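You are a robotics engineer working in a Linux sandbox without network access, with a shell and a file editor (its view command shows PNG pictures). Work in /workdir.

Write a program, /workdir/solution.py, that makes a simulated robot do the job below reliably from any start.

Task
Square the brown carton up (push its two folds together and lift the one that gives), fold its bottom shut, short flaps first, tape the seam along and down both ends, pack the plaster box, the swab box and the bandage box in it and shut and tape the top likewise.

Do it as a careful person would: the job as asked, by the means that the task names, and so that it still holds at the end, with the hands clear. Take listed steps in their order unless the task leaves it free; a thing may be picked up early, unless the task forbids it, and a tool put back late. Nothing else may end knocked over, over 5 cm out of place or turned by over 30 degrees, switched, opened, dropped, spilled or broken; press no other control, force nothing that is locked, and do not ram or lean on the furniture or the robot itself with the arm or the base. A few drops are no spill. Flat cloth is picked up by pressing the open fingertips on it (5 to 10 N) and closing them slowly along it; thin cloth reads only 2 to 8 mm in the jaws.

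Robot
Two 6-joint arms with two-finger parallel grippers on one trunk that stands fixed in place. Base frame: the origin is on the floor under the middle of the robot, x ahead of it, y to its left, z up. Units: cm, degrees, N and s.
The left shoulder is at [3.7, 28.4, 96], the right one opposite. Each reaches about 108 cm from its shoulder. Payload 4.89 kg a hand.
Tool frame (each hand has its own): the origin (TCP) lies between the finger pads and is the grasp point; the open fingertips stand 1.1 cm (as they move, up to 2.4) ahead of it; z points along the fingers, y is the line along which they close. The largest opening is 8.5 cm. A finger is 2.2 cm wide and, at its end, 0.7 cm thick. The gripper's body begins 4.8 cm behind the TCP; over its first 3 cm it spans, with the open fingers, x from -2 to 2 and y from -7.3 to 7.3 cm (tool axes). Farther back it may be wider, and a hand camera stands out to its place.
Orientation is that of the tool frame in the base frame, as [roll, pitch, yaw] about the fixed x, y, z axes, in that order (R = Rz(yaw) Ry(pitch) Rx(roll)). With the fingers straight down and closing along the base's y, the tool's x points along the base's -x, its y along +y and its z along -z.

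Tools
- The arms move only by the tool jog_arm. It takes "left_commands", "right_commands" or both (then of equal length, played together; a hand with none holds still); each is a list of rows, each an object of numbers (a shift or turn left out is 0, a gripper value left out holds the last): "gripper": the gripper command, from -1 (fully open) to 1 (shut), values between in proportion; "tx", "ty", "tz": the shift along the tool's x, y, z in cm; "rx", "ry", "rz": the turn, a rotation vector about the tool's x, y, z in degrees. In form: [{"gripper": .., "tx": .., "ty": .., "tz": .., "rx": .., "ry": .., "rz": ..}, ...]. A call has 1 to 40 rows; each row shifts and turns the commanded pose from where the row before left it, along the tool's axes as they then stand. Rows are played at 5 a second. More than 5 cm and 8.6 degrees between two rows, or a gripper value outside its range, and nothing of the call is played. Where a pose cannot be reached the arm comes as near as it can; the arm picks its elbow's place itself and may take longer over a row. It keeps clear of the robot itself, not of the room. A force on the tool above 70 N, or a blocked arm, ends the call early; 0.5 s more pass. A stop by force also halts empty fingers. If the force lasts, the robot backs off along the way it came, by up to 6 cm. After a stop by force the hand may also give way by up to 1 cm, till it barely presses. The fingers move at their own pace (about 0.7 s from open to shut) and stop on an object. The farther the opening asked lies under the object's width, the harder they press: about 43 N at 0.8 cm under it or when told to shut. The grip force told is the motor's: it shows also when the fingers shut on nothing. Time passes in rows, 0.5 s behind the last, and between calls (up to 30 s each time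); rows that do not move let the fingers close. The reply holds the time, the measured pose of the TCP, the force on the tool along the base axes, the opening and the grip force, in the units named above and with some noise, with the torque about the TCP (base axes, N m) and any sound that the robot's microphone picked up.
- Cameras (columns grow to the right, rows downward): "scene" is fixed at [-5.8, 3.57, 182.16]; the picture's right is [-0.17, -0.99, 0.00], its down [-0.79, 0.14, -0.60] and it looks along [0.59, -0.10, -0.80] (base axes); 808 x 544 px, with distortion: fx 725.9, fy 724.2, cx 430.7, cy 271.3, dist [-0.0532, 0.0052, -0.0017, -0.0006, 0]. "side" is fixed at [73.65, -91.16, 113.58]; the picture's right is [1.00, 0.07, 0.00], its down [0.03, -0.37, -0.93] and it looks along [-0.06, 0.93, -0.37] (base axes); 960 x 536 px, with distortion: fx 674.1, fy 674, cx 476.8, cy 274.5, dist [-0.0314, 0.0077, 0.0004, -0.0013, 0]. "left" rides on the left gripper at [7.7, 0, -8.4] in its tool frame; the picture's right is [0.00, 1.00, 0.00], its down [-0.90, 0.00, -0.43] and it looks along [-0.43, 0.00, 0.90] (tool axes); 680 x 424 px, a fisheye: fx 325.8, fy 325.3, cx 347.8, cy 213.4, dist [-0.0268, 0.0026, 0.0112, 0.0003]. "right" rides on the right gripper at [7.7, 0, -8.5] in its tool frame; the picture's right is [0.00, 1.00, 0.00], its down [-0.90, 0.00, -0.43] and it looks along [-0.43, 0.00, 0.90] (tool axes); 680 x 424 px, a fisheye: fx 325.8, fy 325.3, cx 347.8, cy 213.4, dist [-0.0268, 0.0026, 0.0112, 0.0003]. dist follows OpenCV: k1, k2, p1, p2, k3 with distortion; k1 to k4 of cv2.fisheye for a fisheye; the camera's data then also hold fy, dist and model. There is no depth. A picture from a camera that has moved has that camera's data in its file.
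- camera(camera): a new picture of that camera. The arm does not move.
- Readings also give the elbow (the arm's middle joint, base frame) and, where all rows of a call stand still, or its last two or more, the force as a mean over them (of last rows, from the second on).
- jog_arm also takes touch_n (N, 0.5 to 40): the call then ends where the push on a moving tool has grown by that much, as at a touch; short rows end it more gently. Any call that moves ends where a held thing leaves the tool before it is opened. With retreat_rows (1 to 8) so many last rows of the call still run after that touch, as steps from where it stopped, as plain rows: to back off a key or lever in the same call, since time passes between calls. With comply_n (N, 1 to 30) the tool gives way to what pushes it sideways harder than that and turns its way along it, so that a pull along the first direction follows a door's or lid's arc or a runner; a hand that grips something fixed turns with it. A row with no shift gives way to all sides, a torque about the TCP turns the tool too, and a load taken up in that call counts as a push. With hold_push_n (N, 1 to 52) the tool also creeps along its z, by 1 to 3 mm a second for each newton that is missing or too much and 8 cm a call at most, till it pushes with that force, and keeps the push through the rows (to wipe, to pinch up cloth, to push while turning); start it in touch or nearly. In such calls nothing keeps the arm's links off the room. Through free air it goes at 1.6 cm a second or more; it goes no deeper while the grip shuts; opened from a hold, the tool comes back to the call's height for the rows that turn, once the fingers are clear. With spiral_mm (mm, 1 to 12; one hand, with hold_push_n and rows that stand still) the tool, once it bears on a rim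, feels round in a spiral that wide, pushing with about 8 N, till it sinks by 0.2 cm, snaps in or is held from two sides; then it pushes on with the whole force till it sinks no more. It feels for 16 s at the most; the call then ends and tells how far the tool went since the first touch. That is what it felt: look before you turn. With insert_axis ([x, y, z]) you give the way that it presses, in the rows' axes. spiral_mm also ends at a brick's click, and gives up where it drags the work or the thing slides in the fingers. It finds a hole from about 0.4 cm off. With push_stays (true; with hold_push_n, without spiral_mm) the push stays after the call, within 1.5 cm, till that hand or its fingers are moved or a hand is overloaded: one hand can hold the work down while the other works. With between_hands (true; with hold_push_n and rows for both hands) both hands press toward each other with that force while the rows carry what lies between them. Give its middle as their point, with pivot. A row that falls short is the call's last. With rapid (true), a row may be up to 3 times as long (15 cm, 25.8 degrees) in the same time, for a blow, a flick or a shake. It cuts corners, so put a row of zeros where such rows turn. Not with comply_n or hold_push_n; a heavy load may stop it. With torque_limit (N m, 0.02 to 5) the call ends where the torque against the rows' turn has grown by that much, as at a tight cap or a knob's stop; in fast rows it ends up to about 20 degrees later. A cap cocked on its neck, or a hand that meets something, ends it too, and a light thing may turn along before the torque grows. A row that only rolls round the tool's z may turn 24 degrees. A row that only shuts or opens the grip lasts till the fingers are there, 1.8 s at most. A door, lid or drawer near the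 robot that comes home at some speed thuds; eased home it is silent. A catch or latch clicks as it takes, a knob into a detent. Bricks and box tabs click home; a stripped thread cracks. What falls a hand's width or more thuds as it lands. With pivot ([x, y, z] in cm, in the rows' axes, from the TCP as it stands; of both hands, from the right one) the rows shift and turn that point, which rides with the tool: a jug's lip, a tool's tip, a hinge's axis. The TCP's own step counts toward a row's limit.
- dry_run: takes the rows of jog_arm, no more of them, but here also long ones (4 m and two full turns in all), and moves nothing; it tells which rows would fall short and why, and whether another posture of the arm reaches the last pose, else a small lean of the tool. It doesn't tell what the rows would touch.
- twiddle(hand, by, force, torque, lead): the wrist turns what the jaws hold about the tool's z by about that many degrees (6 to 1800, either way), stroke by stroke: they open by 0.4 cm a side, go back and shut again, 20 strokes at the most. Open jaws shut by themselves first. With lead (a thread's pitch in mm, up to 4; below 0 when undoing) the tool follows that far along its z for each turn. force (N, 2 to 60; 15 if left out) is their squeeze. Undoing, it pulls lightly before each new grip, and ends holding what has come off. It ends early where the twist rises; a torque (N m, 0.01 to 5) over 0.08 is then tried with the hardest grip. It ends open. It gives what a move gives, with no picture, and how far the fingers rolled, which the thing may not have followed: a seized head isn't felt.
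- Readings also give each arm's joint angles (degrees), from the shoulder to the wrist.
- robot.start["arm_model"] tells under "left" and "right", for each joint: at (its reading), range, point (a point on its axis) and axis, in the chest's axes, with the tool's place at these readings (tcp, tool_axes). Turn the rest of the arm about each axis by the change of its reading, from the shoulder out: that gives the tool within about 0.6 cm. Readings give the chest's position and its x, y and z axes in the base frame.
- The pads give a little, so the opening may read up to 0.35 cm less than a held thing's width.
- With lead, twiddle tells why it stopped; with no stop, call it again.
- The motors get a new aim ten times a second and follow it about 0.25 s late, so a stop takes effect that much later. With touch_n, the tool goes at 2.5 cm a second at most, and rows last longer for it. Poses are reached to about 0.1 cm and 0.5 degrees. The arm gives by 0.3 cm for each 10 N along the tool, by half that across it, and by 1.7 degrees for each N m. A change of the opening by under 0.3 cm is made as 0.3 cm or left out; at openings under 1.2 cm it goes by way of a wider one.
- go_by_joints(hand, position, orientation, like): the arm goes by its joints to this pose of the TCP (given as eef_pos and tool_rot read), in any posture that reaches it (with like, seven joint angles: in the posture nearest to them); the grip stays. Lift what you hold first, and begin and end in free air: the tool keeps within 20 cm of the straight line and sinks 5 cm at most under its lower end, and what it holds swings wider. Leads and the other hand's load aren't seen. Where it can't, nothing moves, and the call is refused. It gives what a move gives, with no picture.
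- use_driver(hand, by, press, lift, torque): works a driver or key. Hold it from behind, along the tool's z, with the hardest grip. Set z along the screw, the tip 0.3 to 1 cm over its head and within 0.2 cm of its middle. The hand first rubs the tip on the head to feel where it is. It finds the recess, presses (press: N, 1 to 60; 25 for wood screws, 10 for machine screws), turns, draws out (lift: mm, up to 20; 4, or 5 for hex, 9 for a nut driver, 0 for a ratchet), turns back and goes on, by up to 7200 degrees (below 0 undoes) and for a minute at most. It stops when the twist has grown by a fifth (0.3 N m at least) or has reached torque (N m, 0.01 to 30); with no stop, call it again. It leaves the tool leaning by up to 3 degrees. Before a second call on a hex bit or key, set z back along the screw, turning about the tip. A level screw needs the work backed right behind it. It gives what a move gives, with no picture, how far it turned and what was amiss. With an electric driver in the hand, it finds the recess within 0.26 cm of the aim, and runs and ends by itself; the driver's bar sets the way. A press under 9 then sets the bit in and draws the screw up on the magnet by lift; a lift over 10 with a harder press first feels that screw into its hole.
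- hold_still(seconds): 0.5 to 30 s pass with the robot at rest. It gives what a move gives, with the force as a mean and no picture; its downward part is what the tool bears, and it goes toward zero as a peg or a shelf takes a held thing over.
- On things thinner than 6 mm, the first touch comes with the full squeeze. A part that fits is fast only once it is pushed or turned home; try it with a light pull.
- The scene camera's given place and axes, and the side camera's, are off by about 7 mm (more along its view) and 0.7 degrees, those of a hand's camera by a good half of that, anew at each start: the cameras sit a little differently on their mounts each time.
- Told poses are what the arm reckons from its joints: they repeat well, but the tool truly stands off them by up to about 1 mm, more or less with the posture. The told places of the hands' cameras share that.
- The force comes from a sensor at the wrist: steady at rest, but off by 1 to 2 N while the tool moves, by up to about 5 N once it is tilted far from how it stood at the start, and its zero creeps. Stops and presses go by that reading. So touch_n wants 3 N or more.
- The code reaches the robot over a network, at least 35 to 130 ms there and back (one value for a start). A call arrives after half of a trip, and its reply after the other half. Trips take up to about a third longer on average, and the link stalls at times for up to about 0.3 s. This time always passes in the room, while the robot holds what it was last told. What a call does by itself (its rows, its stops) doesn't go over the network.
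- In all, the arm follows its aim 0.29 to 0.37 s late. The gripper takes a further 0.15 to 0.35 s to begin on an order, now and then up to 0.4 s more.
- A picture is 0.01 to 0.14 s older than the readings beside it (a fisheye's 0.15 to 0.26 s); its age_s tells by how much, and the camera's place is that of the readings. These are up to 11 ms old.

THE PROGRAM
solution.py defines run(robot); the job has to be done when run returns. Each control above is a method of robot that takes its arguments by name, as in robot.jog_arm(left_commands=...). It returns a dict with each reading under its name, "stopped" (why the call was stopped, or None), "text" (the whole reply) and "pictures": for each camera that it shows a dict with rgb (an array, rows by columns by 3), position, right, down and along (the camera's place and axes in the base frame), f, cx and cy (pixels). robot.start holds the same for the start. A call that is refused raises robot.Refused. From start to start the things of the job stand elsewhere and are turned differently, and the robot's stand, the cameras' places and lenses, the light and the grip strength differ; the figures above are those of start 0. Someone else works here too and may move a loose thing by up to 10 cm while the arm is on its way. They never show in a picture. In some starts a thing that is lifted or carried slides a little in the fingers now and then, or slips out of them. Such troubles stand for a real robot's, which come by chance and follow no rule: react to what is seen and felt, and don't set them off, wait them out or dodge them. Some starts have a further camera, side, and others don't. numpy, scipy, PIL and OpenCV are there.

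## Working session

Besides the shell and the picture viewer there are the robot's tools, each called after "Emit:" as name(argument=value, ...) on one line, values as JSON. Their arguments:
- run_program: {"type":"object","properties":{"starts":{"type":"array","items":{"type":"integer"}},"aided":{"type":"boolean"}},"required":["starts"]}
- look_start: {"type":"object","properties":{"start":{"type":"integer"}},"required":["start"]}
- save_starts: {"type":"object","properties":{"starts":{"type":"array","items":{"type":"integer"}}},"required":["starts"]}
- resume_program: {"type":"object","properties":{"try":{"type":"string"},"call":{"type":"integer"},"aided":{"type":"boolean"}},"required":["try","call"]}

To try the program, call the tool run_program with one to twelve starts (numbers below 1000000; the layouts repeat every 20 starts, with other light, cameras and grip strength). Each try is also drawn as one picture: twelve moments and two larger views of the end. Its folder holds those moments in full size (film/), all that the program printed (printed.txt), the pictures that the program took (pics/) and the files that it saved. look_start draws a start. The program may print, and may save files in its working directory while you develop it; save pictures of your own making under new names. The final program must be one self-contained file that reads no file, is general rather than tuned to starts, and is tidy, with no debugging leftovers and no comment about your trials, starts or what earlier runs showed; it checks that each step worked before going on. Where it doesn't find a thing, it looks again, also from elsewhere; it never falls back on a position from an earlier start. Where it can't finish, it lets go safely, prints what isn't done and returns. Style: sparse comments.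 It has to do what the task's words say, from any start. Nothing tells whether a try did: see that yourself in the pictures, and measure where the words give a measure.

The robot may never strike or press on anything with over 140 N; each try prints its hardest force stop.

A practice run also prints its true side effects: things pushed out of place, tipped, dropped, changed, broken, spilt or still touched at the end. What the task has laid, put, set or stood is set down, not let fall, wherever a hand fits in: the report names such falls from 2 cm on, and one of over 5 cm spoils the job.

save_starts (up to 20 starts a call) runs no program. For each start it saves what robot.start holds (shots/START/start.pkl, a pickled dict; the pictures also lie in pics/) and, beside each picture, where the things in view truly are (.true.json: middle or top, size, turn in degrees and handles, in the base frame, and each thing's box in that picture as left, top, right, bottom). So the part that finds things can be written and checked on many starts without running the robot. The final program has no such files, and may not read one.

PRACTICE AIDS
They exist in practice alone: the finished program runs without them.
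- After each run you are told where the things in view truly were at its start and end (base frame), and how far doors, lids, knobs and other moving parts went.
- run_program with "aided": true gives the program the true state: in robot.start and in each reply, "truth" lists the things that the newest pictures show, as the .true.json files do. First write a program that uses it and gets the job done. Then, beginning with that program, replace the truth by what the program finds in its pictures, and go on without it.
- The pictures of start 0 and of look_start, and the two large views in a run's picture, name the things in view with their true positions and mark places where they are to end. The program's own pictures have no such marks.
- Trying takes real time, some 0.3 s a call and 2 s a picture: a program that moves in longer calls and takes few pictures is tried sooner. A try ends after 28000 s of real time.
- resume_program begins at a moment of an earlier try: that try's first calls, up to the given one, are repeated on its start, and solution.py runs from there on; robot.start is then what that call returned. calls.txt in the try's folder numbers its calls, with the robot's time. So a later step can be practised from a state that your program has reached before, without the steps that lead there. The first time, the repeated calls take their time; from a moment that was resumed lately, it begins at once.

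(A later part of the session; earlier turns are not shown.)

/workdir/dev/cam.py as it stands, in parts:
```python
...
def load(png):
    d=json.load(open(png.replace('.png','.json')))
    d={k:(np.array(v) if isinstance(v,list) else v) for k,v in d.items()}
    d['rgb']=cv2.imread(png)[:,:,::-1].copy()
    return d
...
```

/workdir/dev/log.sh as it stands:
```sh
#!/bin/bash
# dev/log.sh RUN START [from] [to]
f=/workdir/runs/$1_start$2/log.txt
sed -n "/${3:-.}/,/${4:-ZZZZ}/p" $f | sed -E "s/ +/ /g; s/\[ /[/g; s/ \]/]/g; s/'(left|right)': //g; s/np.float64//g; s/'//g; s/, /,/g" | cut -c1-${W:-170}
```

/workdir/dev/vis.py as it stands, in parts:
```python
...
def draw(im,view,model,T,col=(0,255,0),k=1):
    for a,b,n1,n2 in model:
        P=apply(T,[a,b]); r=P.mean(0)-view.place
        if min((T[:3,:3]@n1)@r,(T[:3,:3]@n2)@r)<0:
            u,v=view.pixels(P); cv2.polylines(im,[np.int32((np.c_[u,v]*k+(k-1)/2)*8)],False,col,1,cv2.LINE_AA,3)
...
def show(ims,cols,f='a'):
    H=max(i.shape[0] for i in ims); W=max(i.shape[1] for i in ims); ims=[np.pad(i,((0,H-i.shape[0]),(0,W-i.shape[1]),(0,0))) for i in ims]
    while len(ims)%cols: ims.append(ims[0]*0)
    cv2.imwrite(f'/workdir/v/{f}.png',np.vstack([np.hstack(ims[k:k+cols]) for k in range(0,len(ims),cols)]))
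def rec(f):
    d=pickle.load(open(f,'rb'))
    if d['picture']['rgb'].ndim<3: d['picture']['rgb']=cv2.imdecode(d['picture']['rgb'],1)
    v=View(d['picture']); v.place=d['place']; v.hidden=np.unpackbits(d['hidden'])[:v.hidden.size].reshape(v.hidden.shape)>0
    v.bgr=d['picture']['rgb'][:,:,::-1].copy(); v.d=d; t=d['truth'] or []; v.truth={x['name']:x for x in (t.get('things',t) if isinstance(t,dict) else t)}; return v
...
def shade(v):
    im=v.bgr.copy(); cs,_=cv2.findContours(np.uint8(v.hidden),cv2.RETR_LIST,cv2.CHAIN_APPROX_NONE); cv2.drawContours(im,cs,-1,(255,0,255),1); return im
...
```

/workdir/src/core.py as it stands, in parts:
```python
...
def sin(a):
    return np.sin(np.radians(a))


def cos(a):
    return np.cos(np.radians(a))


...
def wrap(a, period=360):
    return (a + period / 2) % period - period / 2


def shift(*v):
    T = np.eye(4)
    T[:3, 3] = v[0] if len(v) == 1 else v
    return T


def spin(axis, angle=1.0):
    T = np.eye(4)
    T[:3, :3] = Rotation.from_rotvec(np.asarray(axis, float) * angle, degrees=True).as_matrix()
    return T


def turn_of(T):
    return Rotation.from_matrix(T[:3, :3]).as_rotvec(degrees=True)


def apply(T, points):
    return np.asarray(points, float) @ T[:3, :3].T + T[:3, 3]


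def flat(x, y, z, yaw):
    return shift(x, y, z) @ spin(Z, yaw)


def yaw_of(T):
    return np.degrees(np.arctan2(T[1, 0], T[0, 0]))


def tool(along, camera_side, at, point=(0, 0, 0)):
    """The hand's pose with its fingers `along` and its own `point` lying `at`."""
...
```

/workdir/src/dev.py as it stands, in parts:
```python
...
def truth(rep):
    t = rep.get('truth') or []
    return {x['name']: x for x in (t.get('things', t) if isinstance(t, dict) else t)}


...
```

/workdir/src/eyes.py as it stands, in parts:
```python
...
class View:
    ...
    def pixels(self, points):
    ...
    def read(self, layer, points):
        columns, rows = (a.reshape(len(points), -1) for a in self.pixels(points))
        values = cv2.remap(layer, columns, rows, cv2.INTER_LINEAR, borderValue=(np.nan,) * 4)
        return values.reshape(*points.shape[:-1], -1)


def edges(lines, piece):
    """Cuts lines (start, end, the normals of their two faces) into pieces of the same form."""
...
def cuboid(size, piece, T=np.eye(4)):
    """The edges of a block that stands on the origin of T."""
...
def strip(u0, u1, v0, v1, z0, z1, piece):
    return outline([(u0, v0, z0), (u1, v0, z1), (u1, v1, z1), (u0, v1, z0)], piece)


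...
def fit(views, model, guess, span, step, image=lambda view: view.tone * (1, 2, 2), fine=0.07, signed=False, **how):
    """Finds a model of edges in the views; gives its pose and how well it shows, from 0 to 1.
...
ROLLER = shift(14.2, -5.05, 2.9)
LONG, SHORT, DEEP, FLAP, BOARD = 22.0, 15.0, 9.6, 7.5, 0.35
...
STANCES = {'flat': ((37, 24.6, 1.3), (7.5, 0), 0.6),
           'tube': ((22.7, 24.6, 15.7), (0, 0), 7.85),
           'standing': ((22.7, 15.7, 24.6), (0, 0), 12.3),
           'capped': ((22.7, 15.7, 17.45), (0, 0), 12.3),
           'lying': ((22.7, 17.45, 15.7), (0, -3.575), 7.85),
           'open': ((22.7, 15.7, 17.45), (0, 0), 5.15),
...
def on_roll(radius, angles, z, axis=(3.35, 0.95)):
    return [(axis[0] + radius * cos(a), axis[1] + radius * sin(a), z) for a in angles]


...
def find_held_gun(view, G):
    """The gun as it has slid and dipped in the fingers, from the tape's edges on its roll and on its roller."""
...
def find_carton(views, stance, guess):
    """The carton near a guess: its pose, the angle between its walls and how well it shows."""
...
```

View /workdir/runs/042_start5/film/03_39s.png

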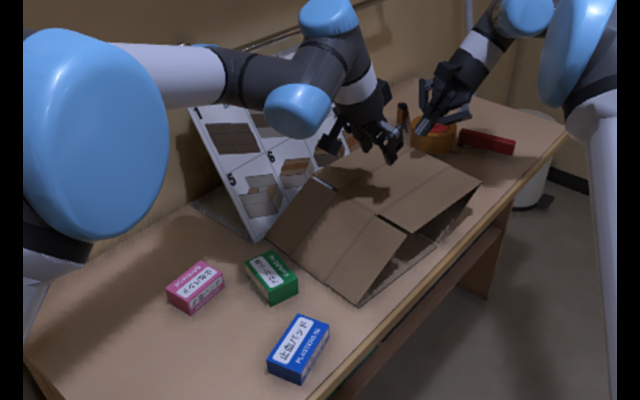

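```bash
cd /workdir; cat dev/vis.py | head -50; dev/log.sh 042 15 "turned" | sed -E 's/stopped in row ([0-9]+).*/stop\1/' | grep -E "TAPE|TROUBLE|DROPPED|moved|short|route|plan|HELD|FAILED|SEE.*carton|failed" | cut -c1-150
```

```text
import sys,pickle,time; sys.path.insert(0,'/workdir/dev')
from fake import LAY
exec(''.join(open(f'/workdir/src/{n}.py').read() for n in ('core','eyes')))
np.set_printoptions(precision=2,suppress=True,linewidth=200)
def start(i): return pickle.load(open(f'/workdir/shots/{i}/start.pkl','rb'))
def tpose(s,h):
    T=shift(s[h+'_eef_pos']); T[:3,:3]=Rotation.from_euler('xyz',s[h+'_tool_rot'],degrees=True).as_matrix(); return T
def draw(im,view,model,T,col=(0,255,0),k=1):
    for a,b,n1,n2 in model:
        P=apply(T,[a,b]); r=P.mean(0)-view.place
        if min((T[:3,:3]@n1)@r,(T[:3,:3]@n2)@r)<0:
            u,v=view.pixels(P); cv2.polylines(im,[np.int32((np.c_[u,v]*k+(k-1)/2)*8)],False,col,1,cv2.LINE_AA,3)
import json,glob
def pic(path):
    d=json.load(open(path.replace('.png','.json'))); d['rgb']=cv2.imread(path)[:,:,::-1].copy(); return d
def show(ims,cols,f='a'):
    H=max(i.shape[0] for i in ims); W=max(i.shape[1] for i in ims); ims=[np.pad(i,((0,H-i.shape[0]),(0,W-i.shape[1]),(0,0))) for i in ims]
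    while len(ims)%cols: ims.append(ims[0]*0)
    cv2.imwrite(f'/workdir/v/{f}.png',np.vstack([np.hstack(ims[k:k+cols]) for k in range(0,len(ims),cols)]))
def rec(f):
    d=pickle.load(open(f,'rb'))
    if d['picture']['rgb'].ndim<3: d['picture']['rgb']=cv2.imdecode(d['picture']['rgb'],1)
    v=View(d['picture']); v.place=d['place']; v.hidden=np.unpackbits(d['hidden'])[:v.hidden.size].reshape(v.hidden.shape)>0
    v.bgr=d['picture']['rgb'][:,:,::-1].copy(); v.d=d; t=d['truth'] or []; v.truth={x['name']:x for x in (t.get('things',t) if isinstance(t,dict) else t)}; return v
def recs(run): return [rec(f) for f in sorted(glob.glob(f'/workdir/runs/{run}/view_*.pkl'))]
def shade(v):
    im=v.bgr.copy(); cs,_=cv2.findContours(np.uint8(v.hidden),cv2.RETR_LIST,cv2.CHAIN_APPROX_NONE); cv2.drawContours(im,cs,-1,(255,0,255),1); return im
def ortho(v,F,z,img,u0=-16,u1=31,v0=-16,v1=16,k=9,grid=0):
    U,Vv=np.meshgrid(np.arange(u0,u1,1/k),np.arange(v1,v0,-1/k))
    c,r=v.pixels(apply(F,np.dstack([U,Vv,U*0+z]))); im=cv2.remap(img,c,r,cv2.INTER_CUBIC)
    if grid:
        for u in range(int(np.ceil(u0/grid))*grid,int(u1)+1,grid):
            for w in range(int(np.ceil(v0/grid))*grid,int(v1)+1,grid): cv2.circle(im,(int((u-u0)*k),int((v1-w)*k)),2 if u==0 or w==0 else 1,(0,255,0),-1)
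    return im
 moved brown carton [-12.5 -3.2 12.2] tilt 90 t None
SEE #13 carton at [-8.1 -19.9] 1 err [-0.16 0.13] 0.9 [(standing,0.59)] standing 90 rightW=89
[short flaps 5.0] t=107.2 | l [-0.14 2.85 17.29] F [-0.8 0.9 4.4] g 8.55 | r [13.59 2.39 29.55] F [-0.3 0.1 -1.1] g 0.0
SEE #15 carton at [-7.6 -20.] -1 err [-0.37 -0.12] 0.0 [(capped,0.55)] capped 90 backB=90 backT=3 frontB=90 leftB=90 rightB=90 rightW=90
plan take the gun 0.5 {(8,),None}
 moved red tape gun [-25.9 6.8 31.7] tilt 91 t None
HELD [-0.03 -0. 0.01] [-0. -3.19 -0.] 0.66
SEE #21 carton at [-6.4 -19.7] -0 err [0.39 -0.07] -0.1 [(capped,0.57)] capped 90 backB=90 frontB=90 leftB=90 rightB=90 rightW=90
TAPE [-0.01 -0. -0. -0. -0.01 -0.01 -0.01 -0. -0. 0.12 0.43 0.43 0.26 0.24 0.25]
SEE #23 carton at [-6.3 -19.8] 0 err [0.45 -0.19] 0.1 [(capped,0.57)] capped 90 backB=90 frontB=90 leftB=90 rightB=90 rightW=90
TAPE [-0. 0.01 0.01 -0. -0. -0. -0. -0. -0. 0.12 0.43 0.43 0.29 0.26 0.25]
SEE #25 carton at [-6.9 -19.7] 1 err [-0.15 -0.05] 0.5 [(capped,0.62)] capped 90 backB=90 frontB=90 leftB=90 rightB=90 rightW=90
plan take the gun 0.43 {(8,),None}
 moved red tape gun [25.9 -6.6 -31.7] tilt 0 t None
 moved red tape gun [-24.8 6.7 31.6] tilt 91 t None
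HELD [-0. 0. 0.06] [0. 0.37 0.] 0.67
 moved brown carton [1. -0.1 0.] tilt 90 t None
SEE #31 carton at [-5.8 -19.] 1 err [0.37 -0.05] -0.5 [(capped,0.57)] capped 90 backB=90 frontB=90 leftB=90 rightB=90 rightW=90
TAPE [0.27 0.27 0.25 0.41 0.41 0.42 0.42 0.42 0.43 0.43 0.43 0.43 0.27 0.25 0.25]
 moved brown carton [3.5 6.5 3.1] tilt 180 t None
SEE #33 carton at [-7.9 -19.8] -1 err [0.16 -0.23] 0.2 [(lying,0.5)] lying 90 backB=90 frontB=90 leftB=90 rightB=90 rightW=90
 moved brown carton [5.4 5.1 -10.5] tilt 90 t None
SEE #35 carton at [-7.9 -19.7] 0 err [-0.09 0.08] 0.2 [(open,0.59)] open 90 backB=90 frontB=90 leftB=90 rightB=90 rightW=90
SEE #37 carton at [-7.9 -20.5] -4 err [-0.09 0.1] 0.2 [(splayed,0.57)] splayed 90 backB=90 backT=-13 frontB=90 frontT=-20 leftB=90 rightB=90 rightW=90
 moved plaster box [21.9 -19.6 0.7] tilt 0 t None
SEE #41 carton at [-8.2 -20.4] -4 err [-0.41 0.16] -0.4 [(splayed,0.64)] splayed 90 backB=90 backT=-13 frontB=90 frontT=-20 leftB=90 rightB=90 rightW=
 moved swab box [10.3 -23.1 0.7] tilt 0 t None
SEE #45 carton at [-8. -20.4] -4 err [-0.22 0.16] 0.2 [(splayed,0.64)] splayed 90 backB=90 backT=-13 frontB=90 frontT=-20 leftB=90 rightB=90 rightW=90
 moved bandage box [3.9 -32.6 3.9] tilt 0 t None
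SEE #49 carton at [-8.2 -20.4] -5 err [-0.41 0.16] -0.7 [(splayed,0.64)] splayed 90 backB=90 backT=-13 frontB=90 frontT=-20 leftB=90 rightB=90 rightW=
SEE #51 carton at [-7.8 -20.4] -4 err [-0.04 0.22] 0.0 [(splayed,0.57)] splayed 90 backB=90 backT=-13 frontB=90 frontT=-20 leftB=90 rightB=90 rightW=9
[short flaps 4.6] t=562.0 | l [-0.19 2.72 10.3] F [-1.1 1.8 3.7] g 8.59 | r [13.74 2.79 22.53] F [-0.3 0.4 -1.1] g 0.0
SEE #53 carton at [-7.3 -23.3] -3 err [0.29 -2.29] -0.3 [(shut,0.49)] shut 90 backB=90 backT=90 frontB=90 frontT=90 leftB=90 leftT=90 rightB=90 rightT
 moved red tape gun [24.6 -6.7 -31.6] tilt 0 t None
 moved red tape gun [-28. 3.9 24.6] tilt 92 t None
HELD [-0.01 0. -0.22] [-0. 1.31 -0.] 0.69
SEE #59 carton at [-6.6 -18.5] 1 err [0.5 1.93] 0.6 [(shut,0.54)] shut 90 backB=90 backT=52 frontB=90 frontT=52 leftB=90 leftT=87 rightB=90 rightT=87 
TAPE [0.01 -0.01 0. -0.01 -0.02 -0.02 nan nan nan 0.01 -0.01 -0.02 -0.02 -0.04 0.01]
SEE #61 carton at [-6.6 -18.5] -4 err [0.49 1.94] -4.7 [(shut,0.54)] shut 90 backB=90 backT=52 frontB=90 frontT=52 leftB=90 leftT=87 rightB=90 rightT=
TAPE [0.01 0.01 0.03 -0.01 -0.02 -0.01 nan nan -0.02 0.01 -0.01 0.02 0.01 0.09 0.1]
 moved brown carton [-0.3 -4.3 0.] tilt 90 t None
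 moved plaster box [-2. -3.7 0.] tilt 0 t None
 moved swab box [-0.4 -2.3 0.] tilt 0 t None
 moved bandage box [-1.9 -3.7 0.] tilt 0 t None
SEE #63 carton at [-5.7 -22.1] -10 err [-0.13 1.46] 0.8 [(shut,0.55)] shut 90 backB=90 backT=90 frontB=90 frontT=62 leftB=90 leftT=93 rightB=90 rightT
plan take the gun 0.48 {(8,),None}
 moved red tape gun [28.1 -3.8 -24.6] tilt 0 t None
 moved red tape gun [-27.9 2.3 24.5] tilt 92 t None
HELD [-0. 0. -0.06] [0. 0.56 0.] 0.41
plan hold the carton from behind 0.28 {((-30,30),-2,30),(-48,)}
[TROUBLE the roller is not on the seam] t=750.4 | l [-6.07 2.8 10.54] F [-5.2 -3.3 18.9] g 8.59 | r [7.34 0.25 29.46] F [10.5 5.1 -4.1] g 3.08
 moved red tape gun [-3.2 4.9 -2.] tilt 84 t None
SEE #71 carton at [-5.2 -21.9] -10 err [0.41 1.8] 1.8 [(shut,0.54)] shut 90 backB=90 backT=52 frontB=90 frontT=52 leftB=90 leftT=87 rightB=90 rightT=8
TAPE [0.01 0. 0.01 -0.03 -0.02 -0.02 -0.01 -0.01 -0.1 -0. 0.01 -0. 0.05 0.05 0.01]
SEE #73 carton at [-5.3 -21.7] -6 err [0.28 2.05] 6.1 [(shut,0.55)] shut 90 backB=90 backT=52 frontB=90 frontT=52 leftB=90 leftT=87 rightB=90 rightT=8
TAPE [0.04 0. 0.02 -0.02 -0.02 -0. -0.01 -0.01 -0.06 0.01 0.01 0.03 0.05 0.05 0.01]
 moved brown carton [-0.9 -3.3 0.] tilt 90 t None
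 moved plaster box [-2.3 -2.6 0.] tilt 0 t None
 moved swab box [-0.5 -1.5 0.] tilt 0 t None
 moved bandage box [-2.3 -2.6 0.] tilt 0 t None
SEE #75 carton at [-7. -27.5] -24 err [-0.72 -1.82] -1.0 [(shut,0.52)] shut 90 backB=90 backT=90 frontB=90 frontT=72 leftB=90 leftT=90 rightB=90 right
plan take the gun 0.47 {(8,),None}
 moved red tape gun [31.4 -7.3 -22.5] tilt 0 t None
 moved red tape gun [-36.5 -2.5 24.5] tilt 91 t None
HELD [-0. 0. 0.03] [-0. 0.19 -0.] 0.78
plan hold the carton from behind 0.07 {((-30,35),-7,15),(-48,)}
[TROUBLE out of reach] t=861.0 | l [-3.42 6.49 12.46] F [-8.3 -5.8 19.3] g 8.63 | r [-20.56 0.2 27.39] F [0.4 -0.1 5.3] g 2.2
 moved red tape gun [-11.9 30.8 -2.5] tilt 89 t None
[failed] t=862.0 | l [-3.42 6.49 12.46] F [-8.2 -6. 19.1] g 8.63 | r [-20.59 0.17 27.48] F [-0.4 1.1 3.2] g 2.2
FAILED out of reach
```

```bash
cd /workdir; W=200 dev/log.sh 042 15 "SEE #15 " "SEE #31" | sed -E 's/stopped in row ([0-9]+).*/stop\1/' | grep -vE "^ moved|^plan|^SEE"
```

```text
[gun] t=156.4 | l [-4.53 -0.21 18.72] F [2.9 -1.6 18.9] g 8.78 | r [41.71 8.88 7.76] F [-0.8 1.2 -6.1] g 2.2
HELD [-0.03 -0. 0.01] [-0. -3.19 -0.] 0.66
[gun ready] t=162.3 | l [-4.54 -0.21 18.72] F [2.9 -1.6 18.9] g 8.78 | r [14.67 -0.27 39.33] F [-0.3 1.4 -5.7] g 2.2
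 STATE backB=90 backT=3 frontB=90 leftB=90 rightB=90 rightW=90 walls [0.33 0.15 12.52] -0.2
 gun in hand [0.25 -0.03 0.01] 91
[wall 12.84 [12.36 0.13 -4.58]] t=168.4 | l [-4.56 -0.21 18.72] F [1.4 -1.5 19.4] g 8.78 | r [11.84 -1.01 31.64] F [6.2 2. -4.7] g 2.24
[rolled [10.5 0.12 1.93]] t=174.0 rip rip | l [-4.58 -0.21 18.72] F [2.2 -1.6 18.7] g 8.78 | r [10.67 -1.02 38.16] F [-0.3 1.4 7.1] g 2.2
[rolled [7.56 -0.08 1.86]] t=175.7 rip | l [-4.58 -0.21 18.72] F [1.6 -1.2 18.4] g 8.78 | r [7.51 -1.03 38.1] F [1. 1.4 6.] g 2.2
[braced] t=182.7 | l [-3.99 7.83 18.91] F [-6.8 -1.8 20.4] g 8.66 | r [7.34 -0.99 38.05] F [0.2 2.8 7.9] g 2.2
[rolled [-9.8 -0.08 1.52]] t=190.3 snap | l [-3.98 7.85 18.91] F [-6.8 -1.8 20.8] g 8.66 | r [-18.36 -0.87 35.74] F [0.5 1.9 4.9] g 2.24
[far -12.06 [-11.37 0.09 -0.24]] t=197.5 | l [-3.86 7.82 18.84] F [-3.1 -1.8 19.7] g 8.59 | r [-23.66 -0.96 31.52] F [-4.9 1.7 -5.6] g 2.28
[down [-11.34 0.08 -5.68]] t=200.0 | l [-3.87 7.82 18.82] F [-3.4 -1.5 19.8] g 8.59 | r [-23.65 -0.94 26.07] F [-4.6 1.6 -3.9] g 2.28
[away] t=202.6 | l [-3.88 7.83 18.81] F [-3.7 -1.3 19.8] g 8.59 | r [-29.13 -0.94 37.02] F [-0.5 2.3 -5.] g 2.28
[gun down] t=215.2 | l [-3.88 7.83 18.8] F [-3.4 -1.4 19.4] g 8.59 | r [41.91 8.92 3.59] F [-0.2 0.9 -2.1] g 2.2
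TAPE [-0.01 -0. -0. -0. -0.01 -0.01 -0.01 -0. -0. 0.12 0.43 0.43 0.26 0.24 0.25]
TAPE [-0. 0.01 0.01 -0. -0. -0. -0. -0. -0. 0.12 0.43 0.43 0.29 0.26 0.25]
[front flap] t=242.0 | l [-26.65 0.68 33.94] F [0.4 -1.1 -1.5] g 8.51 | r [3.71 -4.56 20.04] F [-2.5 1.3 18.5] g 0.0
[shut] t=254.7 | l [-4.4 0.03 18.88] F [-1.1 -2. 21.] g 8.55 | r [4.7 -8.55 24.87] F [-0.2 0.1 -0.9] g 0.0
[gun] t=278.4 | l [-3.83 0.07 18.87] F [-0.9 -1.5 19.5] g 8.55 | r [41.19 7.57 7.75] F [0.4 1.6 -5.3] g 2.2
HELD [-0. 0. 0.06] [0. 0.37 0.] 0.67
[gun ready] t=284.2 | l [-3.83 0.08 18.87] F [-1. -1.8 19.2] g 8.55 | r [14.54 -0.18 39.26] F [-0.1 0.7 -5.3] g 2.2
 STATE backB=90 frontB=90 leftB=90 rightB=90 rightW=90 walls [0.15 0.12 12.52] -0.5
 gun in hand [0.3 0.01 0.02] 91
[wall 12.60 [12.05 0.19 -4.57]] t=290.6 | l [-3.83 0.08 18.87] F [-1.4 -1.7 19.9] g 8.55 | r [11.54 0.3 31.71] F [6.4 2. -4.9] g 2.28
[rolled [10.12 0.16 1.79]] t=296.1 rip rip | l [-3.83 0.08 18.87] F [-0.1 -1.2 19.] g 8.55 | r [10.35 0.25 38.08] F [0.5 1.3 8.4] g 2.2
[rolled [7.31 0.06 1.77]] t=297.9 rip | l [-3.83 0.08 18.87] F [-0.6 -1.7 19.3] g 8.55 | r [7.22 0.25 38.06] F [1.4 2.1 6.2] g 2.2
[braced] t=304.9 | l [-3.9 7.64 18.93] F [-6.3 -3.5 19.8] g 8.63 | r [7.15 0.23 38.06] F [1.3 2.1 6.7] g 2.2
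[rolled [-10.18 -0.15 1.56]] t=312.5 rip rip rip rip rip | l [-3.92 7.71 18.9] F [-8.1 -2.3 19.3] g 8.66 | r [-18.72 0.24 35.84] F [1.8 0.7 5.9] g 2.24
[far -12.11 [-11.52 0.07 -0.18]] t=320.1 rip | l [-3.78 7.72 18.82] F [-2.7 -2.1 19.] g 8.59 | r [-23.83 0.27 31.65] F [-5.2 0.9 -4.5] g 2.28
[down [-11.45 0.05 -5.53]] t=322.6 rip | l [-3.76 7.69 18.81] F [-3. -1.5 18.8] g 8.55 | r [-23.77 0.27 26.28] F [-4.6 1.7 -4.1] g 2.28
[away] t=325.4 snap | l [-3.77 7.7 18.8] F [-3. -1.4 18.9] g 8.55 | r [-29.22 0.34 37.17] F [-0.5 1.5 -5.2] g 2.28
[gun down] t=337.5 stop8
```

```bash
cd /workdir; for s in 13 22 0; do echo == $s; dev/log.sh 042 $s "turned" | sed -E 's/stopped in row ([0-9]+).*/stop\1/' | grep -E "TAPE|TROUBLE|DROPPED|^short|route|HELD|FAILED|SEE.*(capped|shut)|failed" | sed -E 's/(capped|shut) 90 .*//' | cut -c1-130; done
```

```text
== 13
SEE #15 carton at [-6. -21.4] 0 err [0.31 -0.44] 0.5 [(capped,0.66)] 
HELD [-0. 0. -0.06] [0. -0.19 -0.] 0.68
[DROPPED] t=214.1 stop38
SEE #25 carton at [-5.4 -20.5] 2 err [0.23 -0.23] 0.2 [(capped,0.61)] 
TAPE [0.26 0.27 0.25 0.4 0.41 0.41 0.42 0.42 0.42 0.42 0.42 0.43 0.28 0.27 0.26]
SEE #47 carton at [-7. -23.4] -3 err [0.14 -2.44] -0.5 [(shut,0.56)] 
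HELD [-0. 0. -0.06] [0. 0.37 -0.] 0.72
SEE #53 carton at [-5.9 -18.5] 5 err [0.52 1.54] 4.0 [(shut,0.54)] 
TAPE [0.02 0. 0.01 -0.01 -0.02 -0.02 nan nan -0.01 0.03 0.03 -0.01 -0.08 -0.12 -0.12]
SEE #55 carton at [-5.9 -21.1] 1 err [0.41 -1.08] 0.0 [(shut,0.53)] 
TAPE [0.05 0. 0.01 0.02 0.12 -0. nan nan 0. 0.03 0.03 -0. 0. 0.01 0.17]
SEE #57 carton at [-6.5 -20.5] 1 err [-0.09 -0.4] -0.3 [(shut,0.55)] 
HELD [-0. 0. -0.19] [-0. -0.19 0.] 0.7
SEE #63 carton at [-5.3 -19.4] 4 err [0.27 -0.36] -0.3 [(shut,0.51)] 
TAPE [0.26 0.25 0.24 0.41 0.41 0.41 0.42 0.42 0.43 0.43 0.43 0.42 0.26 0.26 0.25]
== 22
SEE #15 carton at [-6.8 -19.9] 1 err [0.06 0.12] 0.3 [(capped,0.56)] 
HELD [-0. 0. -0.09] [-0. -0.56 0.] 0.65
SEE #21 carton at [-6.5 -19.8] 2 err [-0.26 0.03] -0.0 [(capped,0.55)] 
TAPE [0.26 0.26 0.27 0.41 0.41 0.41 0.42 0.42 0.42 0.43 0.42 0.43 0.24 0.24 0.24]
SEE #43 carton at [-7.3 -20.3] -3 err [-0.02 0.11] -0.0 [(shut,0.5)] 
HELD [-0.01 0. -0.47] [-0. 1.31 -0.] 0.65
SEE #49 carton at [-5.6 -19.] 2 err [0.25 -0.09] 1.1 [(shut,0.53)] 
TAPE [0.04 0.01 0.21 0.41 0.42 0.42 0.42 0.42 0.42 0.43 0.43 0.4 0.25 0.25 0.21]
SEE #51 carton at [-5.7 -19.] 1 err [0.13 -0.09] 0.4 [(shut,0.55)] 
TAPE [0.06 0.02 0.23 0.42 0.42 0.43 0.42 0.43 0.43 0.43 0.43 0.4 0.27 0.27 0.25]
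SEE #53 carton at [-6.2 -18.8] 1 err [-0.41 0.14] -0.0 [(shut,0.55)] 
HELD [-0. 0. -0.31] [0. 0.56 0.] 0.64
SEE #59 carton at [-4.5 -17.9] 4 err [0.21 -0.17] 0.1 [(shut,0.47)] 
TAPE [0.27 0.23 0.23 0.42 0.42 0.42 0.43 0.43 0.43 0.43 0.42 0.41 0.26 0.26 0.23]
== 0
SEE #15 carton at [-7.2 -20.] -2 err [-0.07 0.3] -1.1 [(capped,0.61)] 
HELD [-0. 0. -0.06] [-0. -0.56 -0.] 0.66
SEE #21 carton at [-7.4 -20.] -1 err [-0.12 0.21] -0.0 [(capped,0.57)] 
TAPE [0.26 0.27 0.27 0.41 0.41 0.41 0.43 0.41 0.41 0.42 0.42 0.44 0.22 0.24 0.27]
SEE #45 carton at [-7. -20.] -2 err [0.38 0.18] -0.2 [(shut,0.53)] 
HELD [-0.01 0. -0.22] [0. 1.31 0.] 0.57
SEE #51 carton at [-5.9 -18.9] 1 err [0.26 0.17] 0.6 [(shut,0.57)] 
TAPE [0.24 0.25 0.24 0.41 0.42 0.41 0.41 0.42 0.42 0.42 0.42 0.39 0.23 0.23 0.21]
```

```bash
cd /workdir; cat > /tmp/a.py <<'E'
exec(open('/workdir/dev/vis.py').read())
def walls(T, yaw):
    names = ('brown carton left wall', 'brown carton right wall')
    if all(n in T for n in names):
        a, b = (np.array(T[n]['centre']) for n in names)
        return flat(*(a + b) / 2, yaw + wrap(np.degrees(np.arctan2(*(b - a)[1::-1])) - yaw, 180))
ims=[]
for run,k in (('042_start13',47),('042_start15',53)):
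    vs=[rec(f'/workdir/runs/{run}/view_{i:03d}.pkl') for i in (k-1,k)]
    job=vs[0].d['job']; g=job['places']['carton']
    T,_,s=find_carton(vs,'shut',g)
    K=walls({**vs[0].truth,**vs[1].truth},yaw_of(g)); 
    print((inv(K)@g)[:2,3],(inv(K)@T)[:2,3],s)
    for v in vs:
        im=shade(v); draw(im,v,cuboid(STANCES['shut'][0],3),T); ims.append(im)
show(ims,2)
E
python3 /tmp/a.py
```

```text
[-0.72  0.19] [ 0.06 -0.89] 0.5577187637488047
[-0.33  0.63] [ 0.27 -0.14] 0.4862176394853436
```

View /workdir/v/a.png

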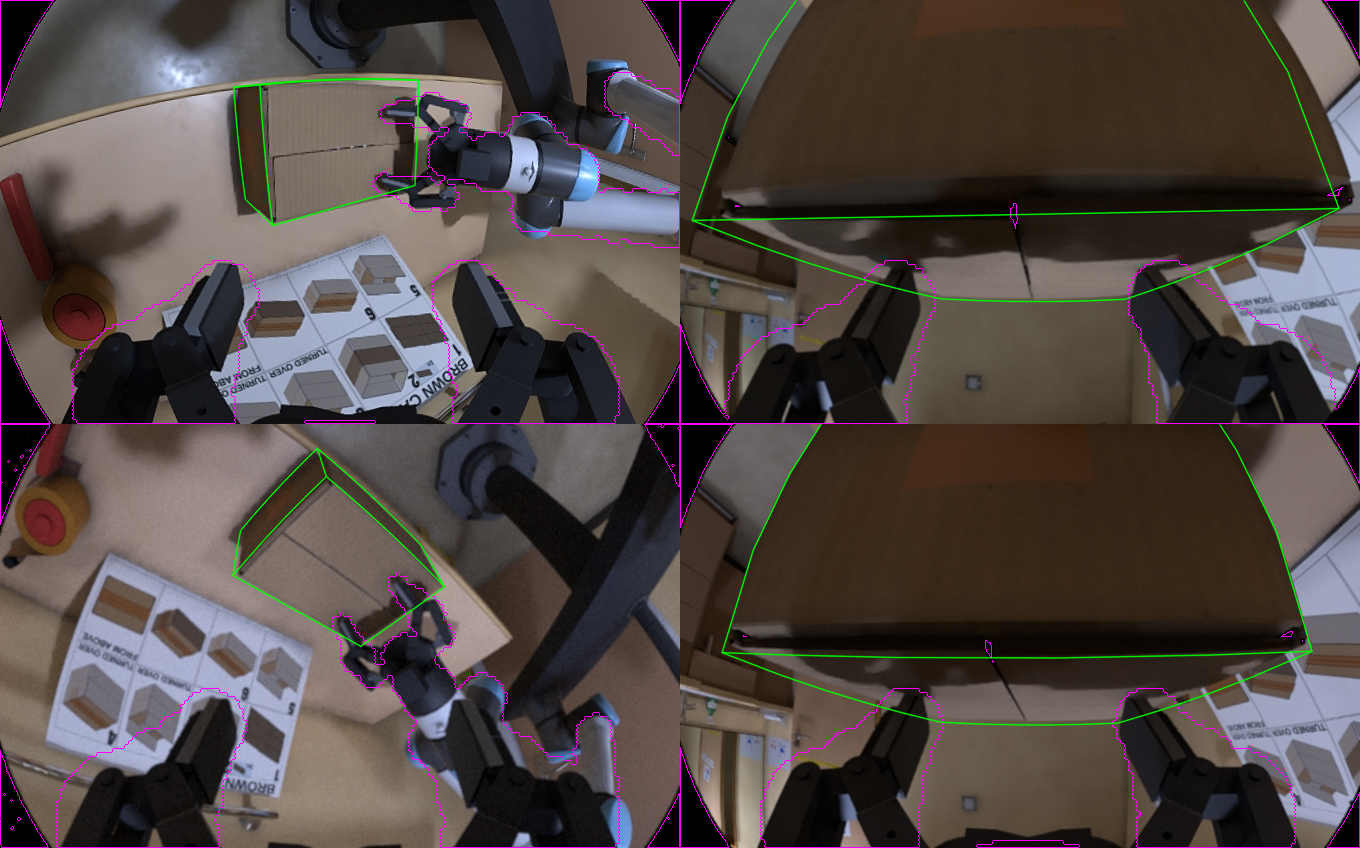

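```bash
cd /workdir; cat > dev/cases.py <<'E'
import re,glob
def walls(T, yaw):
    names = ('brown carton left wall', 'brown carton right wall')
    if all(n in T for n in names):
        a, b = (np.array(T[n]['centre']) for n in names)
        return flat(*(a + b) / 2, yaw + wrap(np.degrees(np.arctan2(*(b - a)[1::-1])) - yaw, 180))
def cases(pattern, runs):
    for d in sorted(glob.glob(f'/workdir/runs/{runs}_start*')):
        try: lines=open(d+'/log.txt').read().splitlines()
        except FileNotFoundError: continue
        for l in lines:
            m=re.match(r'SEE #(\d+) carton.*\] (\w+) -?\d+ ?(.*)',l)
            if m and re.fullmatch(pattern,m.group(2)):
                k=int(m.group(1)); vs=[rec(f'{d}/view_{i:03d}.pkl') for i in (k-1,k)]
                job=vs[0].d['job']; g=job['places']['carton']; tr={**vs[0].truth,**vs[1].truth}
                yield d.split('/')[-1].replace('_start','/')+f'#{k}',m.group(2),vs,g,walls(tr,yaw_of(g)),tr
def err(K,T): return f'({(inv(K)@T)[0,3]:5.1f} {(inv(K)@T)[1,3]:4.1f} {wrap(yaw_of(inv(K)@T),180):4.1f})'
E
cat > /tmp/a.py <<'E'
exec(open('/workdir/dev/vis.py').read()); exec(open('/workdir/dev/cases.py').read())
out=[]
for name,st,vs,g,K,tr in cases('capped|shut','04[12]'):
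    if K is None: continue
    T,_,s=find_carton(vs,st,g)
    C=shift(0,0,STANCES[st][2]+DEEP/2)@T
    r=[]
    for w,signed,img in ((0.15,True,lambda v:-2*v.tone[...,0]),(2.4,True,lambda v: v.tone @ np.float32([-2, 1, 1]))):
        S,sc=fit(vs,strip(-10.5,10.5,-w,w,BOARD,BOARD,2),C,(2,7),(0.2,1),img,0.05,signed,motion=lambda places: np.array([C @ flat(0, v, 0, yaw) for v, yaw in places]))
        r.append(f'{err(K,S)[6:]} {sc:.2f}')
    fl=[int(t['now']) for n,t in tr.items() if 'now' in t and ('front' in n or 'back' in n) and ('top' if st=='shut' else 'bottom') in n]
    print(name,st[:1],err(K,T),f'{s:.2f} |',' | '.join(r),fl if min(fl,default=90)<85 else '')
E
python3 /tmp/a.py
```

```text
041/10#15 c (  0.2 -0.3  1.2) 0.59 |  -0.1 -0.1) 0.64 |  -2.4  0.2) 0.42 
041/10#21 c (  0.0 -0.1  0.6) 0.60 |   2.1  0.6) 0.30 |   0.0  0.4) 0.68 
041/10#45 s ( -0.1 -0.7  4.2) 0.55 |  -0.1  0.2) 0.62 |  -2.4  0.2) 0.46 
041/10#51 s ( -0.1 -0.1  0.4) 0.55 |  -2.3  0.2) 0.23 |  -0.0 -0.1) 0.46 
041/16#15 c (  0.2  0.3 -1.5) 0.57 |   0.1 -0.5) 0.60 |   2.3 -0.8) 0.43 
041/16#21 c (  0.2  0.1 -1.3) 0.55 |   2.1 -0.1) 0.29 |  -0.0  0.2) 0.67 
041/16#43 s (  0.4  0.1 -1.3) 0.46 |   0.2 -0.8) 0.49 |  -2.1 -0.6) 0.36 
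041/16#49 s (  0.5 -0.1  0.3) 0.53 |   2.1 -0.2) 0.31 |  -0.0  0.3) 0.69 
041/2#15 c ( -0.3 -0.1 -0.0) 0.52 |  -0.1 -0.0) 0.69 |  -2.4 -0.0) 0.41 
041/2#21 c ( -0.1 -0.1 -0.5) 0.55 |  -2.2 -0.3) 0.34 |  -0.0  0.5) 0.72 
041/6#15 c ( -0.0  0.3 -0.8) 0.58 |   0.3 -0.3) 0.38 |   2.3 -0.5) 0.36 
041/6#22 c (  0.0  0.0  0.0) 0.52 |   2.2  0.3) 0.29 |   0.0  0.0) 0.65 
041/6#44 s (  0.2 -0.1  2.3) 0.48 |   0.2  0.3) 0.49 |  -2.1  0.3) 0.34 
041/6#51 s (  0.2 -0.1  0.0) 0.54 |   2.1  0.0) 0.33 |  -0.0  0.3) 0.67 
042/0#15 c ( -0.1  0.3 -0.8) 0.61 |   0.0  0.4) 0.51 |   2.3 -0.3) 0.44 
042/0#21 c ( -0.1 -0.2  2.5) 0.57 |  -2.0 -0.0) 0.34 |   0.2  0.2) 0.73 
042/0#45 s (  0.4  0.2  0.0) 0.53 |   0.2  0.0) 0.43 |   2.4 -0.2) 0.29 
042/0#51 s (  0.3  0.1  0.1) 0.57 |   2.3  0.1) 0.35 |   0.2  0.3) 0.75 
042/13#15 c (  0.3 -0.6  0.3) 0.66 |  -0.4  0.5) 0.42 |  -2.5  0.3) 0.36 
042/13#25 c (  0.2 -0.5 -0.5) 0.61 |  -2.4 -0.3) 0.28 |  -0.2 -0.0) 0.66 
042/13#47 s (  0.1 -0.9  3.0) 0.56 |  -0.3  0.5) 0.42 |  -2.4 -0.5) 0.39 
042/13#53 s (  0.5 -0.5  0.0) 0.54 |  -0.1  0.5) 0.37 |   1.3  1.0) 0.41 [52, 52]
042/13#55 s (  0.4 -0.5  0.3) 0.53 |  -1.1  0.0) 0.60 |   1.1 -0.2) 0.43 [52, 52]
042/13#57 s ( -0.1 -0.5  0.2) 0.55 |  -0.4 -0.3) 0.53 |  -2.6 -0.1) 0.38 
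042/13#63 s (  0.3 -0.3 -0.6) 0.51 |   1.8 -0.6) 0.29 |  -0.4 -0.3) 0.66 
042/15#15 c ( -0.4 -0.1 -0.2) 0.55 |  -0.1  0.0) 0.54 |   2.2 -0.2) 0.41 
042/15#21 c (  0.4 -0.2 -0.1) 0.57 |  -0.1 -0.1) 0.41 |   0.2 -1.9) 0.25 
042/15#23 c (  0.4 -0.2 -0.7) 0.57 |  -0.2  0.1) 0.41 |   0.8 -7.2) 0.25 
042/15#25 c ( -0.1 -0.1 -0.5) 0.62 |  -0.0  0.5) 0.43 |  -0.2  0.5) 0.31 
042/15#31 c (  0.4 -0.1 -0.2) 0.57 |   2.1 -0.5) 0.32 |  -0.1 -0.2) 0.70 
042/15#53 s (  0.3 -0.1  0.5) 0.49 |   0.0 -1.3) 0.45 |  -2.3 -0.3) 0.44 
042/15#59 s (  0.5 -0.4 -0.4) 0.54 |  -0.0 -0.4) 0.37 |   1.9  0.1) 0.51 [51, 51]
042/15#61 s (  0.5 -0.3 -0.7) 0.54 |   1.9 -4.7) 0.37 |   1.0 -1.7) 0.34 [51, 51]
042/15#63 s ( -0.1 -0.3  1.8) 0.55 |   1.2  3.5) 0.57 |  -0.5  0.3) 0.38 [62, 90]
042/15#71 s (  0.4 -0.2 -0.2) 0.54 |   1.7  0.8) 0.38 |  -0.0  3.3) 0.32 [51, 51]
042/15#73 s (  0.3 -0.2  0.1) 0.55 |   2.1 -4.7) 0.35 |   2.0  7.8) 0.32 [51, 51]
042/15#75 s ( -0.7 -0.0 -0.7) 0.52 |   0.1  0.0) 0.48 |  -1.8 -0.7) 0.44 [72, 90]
042/22#15 c (  0.1 -0.2  1.8) 0.56 |   0.1  0.0) 0.50 |  -2.1  1.5) 0.30 
042/22#21 c ( -0.3  0.2 -0.0) 0.55 |   2.2  0.5) 0.28 |  -0.0  0.7) 0.67 
042/22#43 s (  0.1 -0.9  5.2) 0.50 |   0.1 -0.0) 0.53 |  -2.1  0.2) 0.47 
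042/22#49 s (  0.3 -0.1  0.6) 0.53 |   2.1  0.1) 0.30 |  -0.1  0.6) 0.68 
042/22#51 s (  0.1 -0.1  0.4) 0.55 |  -2.2  0.9) 0.31 |  -0.1  0.4) 0.66 
042/22#53 s ( -0.4 -0.1  0.2) 0.55 |  -2.1 -0.0) 0.29 |   0.2  0.7) 0.47 
042/22#59 s (  0.2  0.1  0.6) 0.47 |   2.0  0.1) 0.33 |  -0.1  0.4) 0.72 
042/9#15 c (  0.3  0.3 -0.4) 0.55 |   0.2  1.1) 0.41 |   2.4  0.3) 0.37 
```

```bash
cd /workdir; cat > /tmp/a.py <<'E'
exec(open('/workdir/dev/vis.py').read()); exec(open('/workdir/dev/cases.py').read())
GRASP = tool((sin(41), 0, -cos(41)), -X, (-4.7, -1.71, 2.85))
ims=[]
rims = [on_roll(5.3, range(220, 330, 15), 0.6), on_roll(5.3, range(325, 215, -15), 5.4),
            on_roll(1.25, range(210, 340, 20), 0.6, ROLLER[:2, 3]), on_roll(1.25, range(330, 200, -20), 5.4, ROLLER[:2, 3])]
model = edges([(a, b, -Y, -Y) for rim in rims for a, b in zip(rim, rim[1:])], 2)
for run,ks in (('042_start15',(18,28)),('042_start9',(22,))):
  for k in ks:
    v=rec(f'/workdir/runs/{run}/view_{k:03d}.pkl'); print(v.d['camera'],v.d['time'])
    G0=v.d['poses']['right']@inv(GRASP)
    G,s=find_held_gun(v,G0); print(turn_of(inv(G0)@G),s)
    c,r=v.pixels(apply(G0,[(8,-2,3)])); c,r=int(c[0]),int(r[0])
    im=cv2.resize(v.bgr,None,fx=3,fy=3,interpolation=cv2.INTER_CUBIC); im=np.uint8(255*(im/255.)**0.7)
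    draw(im,v,model,G,(0,255,0),3); draw(im,v,model,G0,(255,255,0),3)
    ims.append(im[max(0,3*r-240):3*r+240,max(0,3*c-200):3*c+200])
show(ims,3)
E
python3 /tmp/a.py
```

```text
left None
[-0.   -3.19 -0.  ] 0.6635608673095703
left None
[0.   0.37 0.  ] 0.6653642058372498
left None
[ 0.    7.12 -0.  ] 0.665139635403951
```

View /workdir/v/a.png

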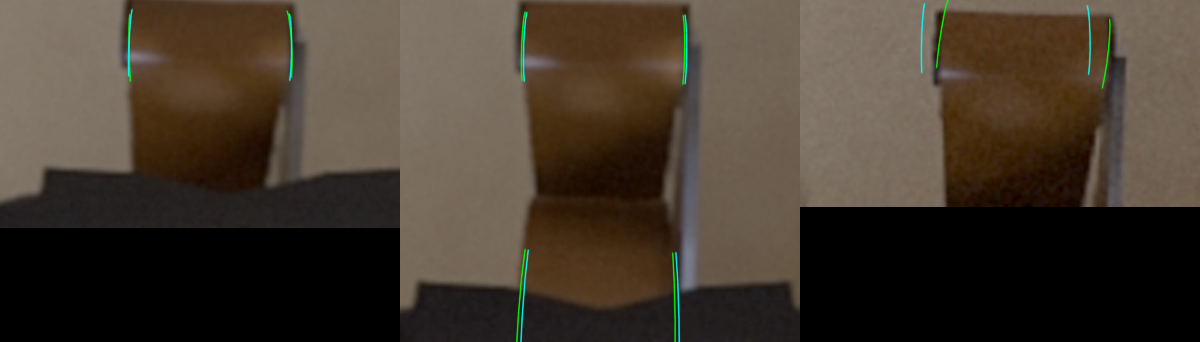

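```bash
cd /workdir; cat > /tmp/a.py <<'E'
exec(open('/workdir/dev/vis.py').read()); exec(open('/workdir/dev/cases.py').read())
GRASP = tool((sin(41), 0, -cos(41)), -X, (-4.7, -1.71, 2.85))
rims = [on_roll(5.3, range(220, 330, 15), 0.6), on_roll(5.3, range(325, 215, -15), 5.4),
            on_roll(1.25, range(210, 340, 20), 0.6, ROLLER[:2, 3]), on_roll(1.25, range(330, 200, -20), 5.4, ROLLER[:2, 3])]
model = edges([(a, b, -Y, -Y) for rim in rims for a, b in zip(rim, rim[1:])], 2)
for d in sorted(glob.glob('/workdir/runs/04[12]_start*')):
  last=-9
  for k,f in enumerate(sorted(glob.glob(d+'/view_*.pkl'))):
    D=pickle.load(open(f,'rb'))
    if D['camera']!='left' or 'tape gun' in D['job']['loose'] or 'rest' not in D['job']['places'] or k==last+1: continue
    v=rec(f); last=k
    if 'red tape gun' not in v.truth: continue
    G0=v.d['poses']['right']@inv(GRASP); t=v.truth['red tape gun']
    G,s=find_held_gun(v,G0)
    G1,s1=fit([v], model, G0, (14,), (0.5,), lambda v: v.tone[..., 1] + v.tone[..., 2], 0.04, True, motion=lambda places: np.array([G0 @ shift(-5, 0, 2.9) @ spin(Y, a[0]) @ shift(5, 0, -2.9) for a in places])) if 0 else fit([v], model, G0, (0.0,14), (0.25,0.75), lambda v: v.tone[..., 1] + v.tone[..., 2], 0.04, True, motion=lambda places: np.array([G0 @ shift(-5, 0, 2.9) @ spin(Y, a) @ shift(5, 0, -2.9) for z,a in places]))
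    print(d[14:],k,'true',t['tilt']-90,apply(inv(G0),t['centre'])[2].round(2)-2.9,'| 2dof %.1f %.2f | 1dof %.1f %.2f'%(turn_of(inv(G0)@G)[1],s,turn_of(inv(G0)@G1)[1],s1))
E
python3 /tmp/a.py | sed -E 's/([0-9]\.[0-9]{2})[0-9]+/\1/g'; W=200 dev/log.sh 042 22 "SEE #43 " "SEE #49" | sed -E 's/stopped in row ([0-9]+).*/stop\1/' | grep -vE "^ moved|^plan|^SEE"
```

```text
041_start10 18 true 0 -0.02 | 2dof -0.6 0.66 | 1dof 0.2 0.65
041_start10 48 true 1 0.02 | 2dof 0.4 0.69 | 1dof 0.3 0.69
041_start16 18 true 3 -0.25 | 2dof 1.1 0.70 | 1dof 2.4 0.68
041_start16 46 true 2 -0.25 | 2dof 0.9 0.65 | 1dof 1.3 0.65
041_start2 18 true 1 -0.12 | 2dof -0.2 0.66 | 1dof 0.6 0.65
041_start6 19 true 2 -0.18 | 2dof 1.1 0.69 | 1dof 1.4 0.69
041_start6 48 true 2 -0.12 | 2dof 0.9 0.69 | 1dof 1.2 0.69
042_start0 18 true 0 -0.14 | 2dof -0.6 0.66 | 1dof 0.3 0.64
042_start0 48 true 1 -0.12 | 2dof 1.3 0.57 | 1dof 0.6 0.57
042_start13 19 true 2 -0.06 | 2dof -0.2 0.68 | 1dof 0.2 0.68
042_start13 50 true 1 0.0 | 2dof 0.4 0.72 | 1dof 0.2 0.72
042_start13 60 true 2 -0.02 | 2dof -0.2 0.70 | 1dof 0.6 0.69
042_start15 18 true 1 0.01 | 2dof -3.2 0.66 | 1dof -0.1 0.65
042_start15 28 true 1 0.02 | 2dof 0.4 0.67 | 1dof -0.2 0.66
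042_start15 56 true 2 -0.04 | 2dof 1.3 0.69 | 1dof 0.7 0.69
042_start15 66 true 2 -0.08 | 2dof 0.6 0.41 | 1dof 0.2 0.41
042_start15 68 true -6 0.02 | 2dof -8.1 0.43 | 1dof -5.6 0.37
042_start15 78 true 1 0.09 | 2dof 0.2 0.78 | 1dof -0.1 0.78
042_start15 80 true -1 0.22 | 2dof -19.1 0.00 | 1dof -15.6 0.00
042_start15 83 true -1 0.20 | 2dof -19.1 0.00 | 1dof -15.6 0.00
042_start22 18 true 1 -0.08 | 2dof -0.6 0.65 | 1dof 0.4 0.64
042_start22 46 true 1 -0.08 | 2dof 1.3 0.65 | 1dof 1.4 0.65
042_start22 56 true 1 -0.08 | 2dof 0.6 0.64 | 1dof 1.0 0.64
042_start9 22 true 2 -0.19 | 2dof 7.1 0.67 | 1dof 1.6 0.63
042_start9 24 true -3 -0.21 | 2dof -19.1 0.00 | 1dof -15.6 0.00
042_start9 27 true -3 -0.21 | 2dof -19.1 0.00 | 1dof -15.6 0.00
[gun] t=510.6 | l [-4.94 0.23 11.39] F [2.1 -3.9 18.7] g 8.68 | r [41.25 8.61 7.77] F [0. -1.5 -6.4] g 2.2
HELD [-0.01 0. -0.47] [-0. 1.31 -0.] 0.65
[gun ready] t=516.7 | l [-4.95 0.24 11.39] F [2.2 -4. 18.8] g 8.68 | r [14.6 -0.01 32.22] F [0.1 -1.1 -6.6] g 2.2
 STATE backB=90 backT=90 frontB=90 frontT=89 leftB=90 leftT=90 rightB=90 rightT=90
 gun in hand [-0.27 -0.01 -0.09] 91
[wall 12.59 [12.3 0.07 -4.48]] t=523.5 rip | l [-4.98 0.24 11.39] F [-0.2 -3.9 19.9] g 8.68 | r [11.62 -0.02 24.65] F [7.7 -0.4 -5.7] g 2.23
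[rolled [10.27 0.15 0.88]] t=529.2 rip rip | l [-4.99 0.22 11.35] F [-1.1 -3.6 19.8] g 8.68 | r [10.36 -0.05 30.02] F [0. -0.4 5.6] g 2.2
[rolled [7.38 -0. 0.88]] t=531.0 rip | l [-4.99 0.21 11.35] F [-0.6 -3.4 19.4] g 8.68 | r [7.19 0.02 30.02] F [1.7 -1.3 4.7] g 2.2
[braced] t=539.0 | l [-3.45 7.6 12.05] F [-9. -7.5 19.6] g 8.65 | r [7.21 0.01 30.02] F [0.9 -1.1 6.2] g 2.2
[rolled [-10.18 -0.07 0.85]] t=546.8 rip rip rip rip rip | l [-3.45 7.59 12.01] F [-8.9 -8.1 18.7] g 8.65 | r [-18.78 0.14 27.96] F [1.8 -1.1 6.9] g 2.2
[far -11.75 [-11.07 -0.09 -0.87]] t=554.9 rip | l [-3.25 7.68 11.54] F [-2.8 -6.5 18.3] g 8.43 | r [-23.36 0.04 23.82] F [-4.2 -0.8 -7.2] g 2.2
[down [-10.86 -0.06 -6.13]] t=557.5 | l [-3.23 7.7 11.44] F [-2.3 -6.6 18.5] g 8.4 | r [-23.31 -0.02 18.42] F [-3.4 -1.2 -5.3] g 2.2
[away] t=560.6 | l [-3.23 7.7 11.41] F [-3.7 -6.4 19.3] g 8.4 | r [-28.85 0.06 29.33] F [0.5 -0.8 -7.] g 2.2
[gun down] t=572.2 stop8
```

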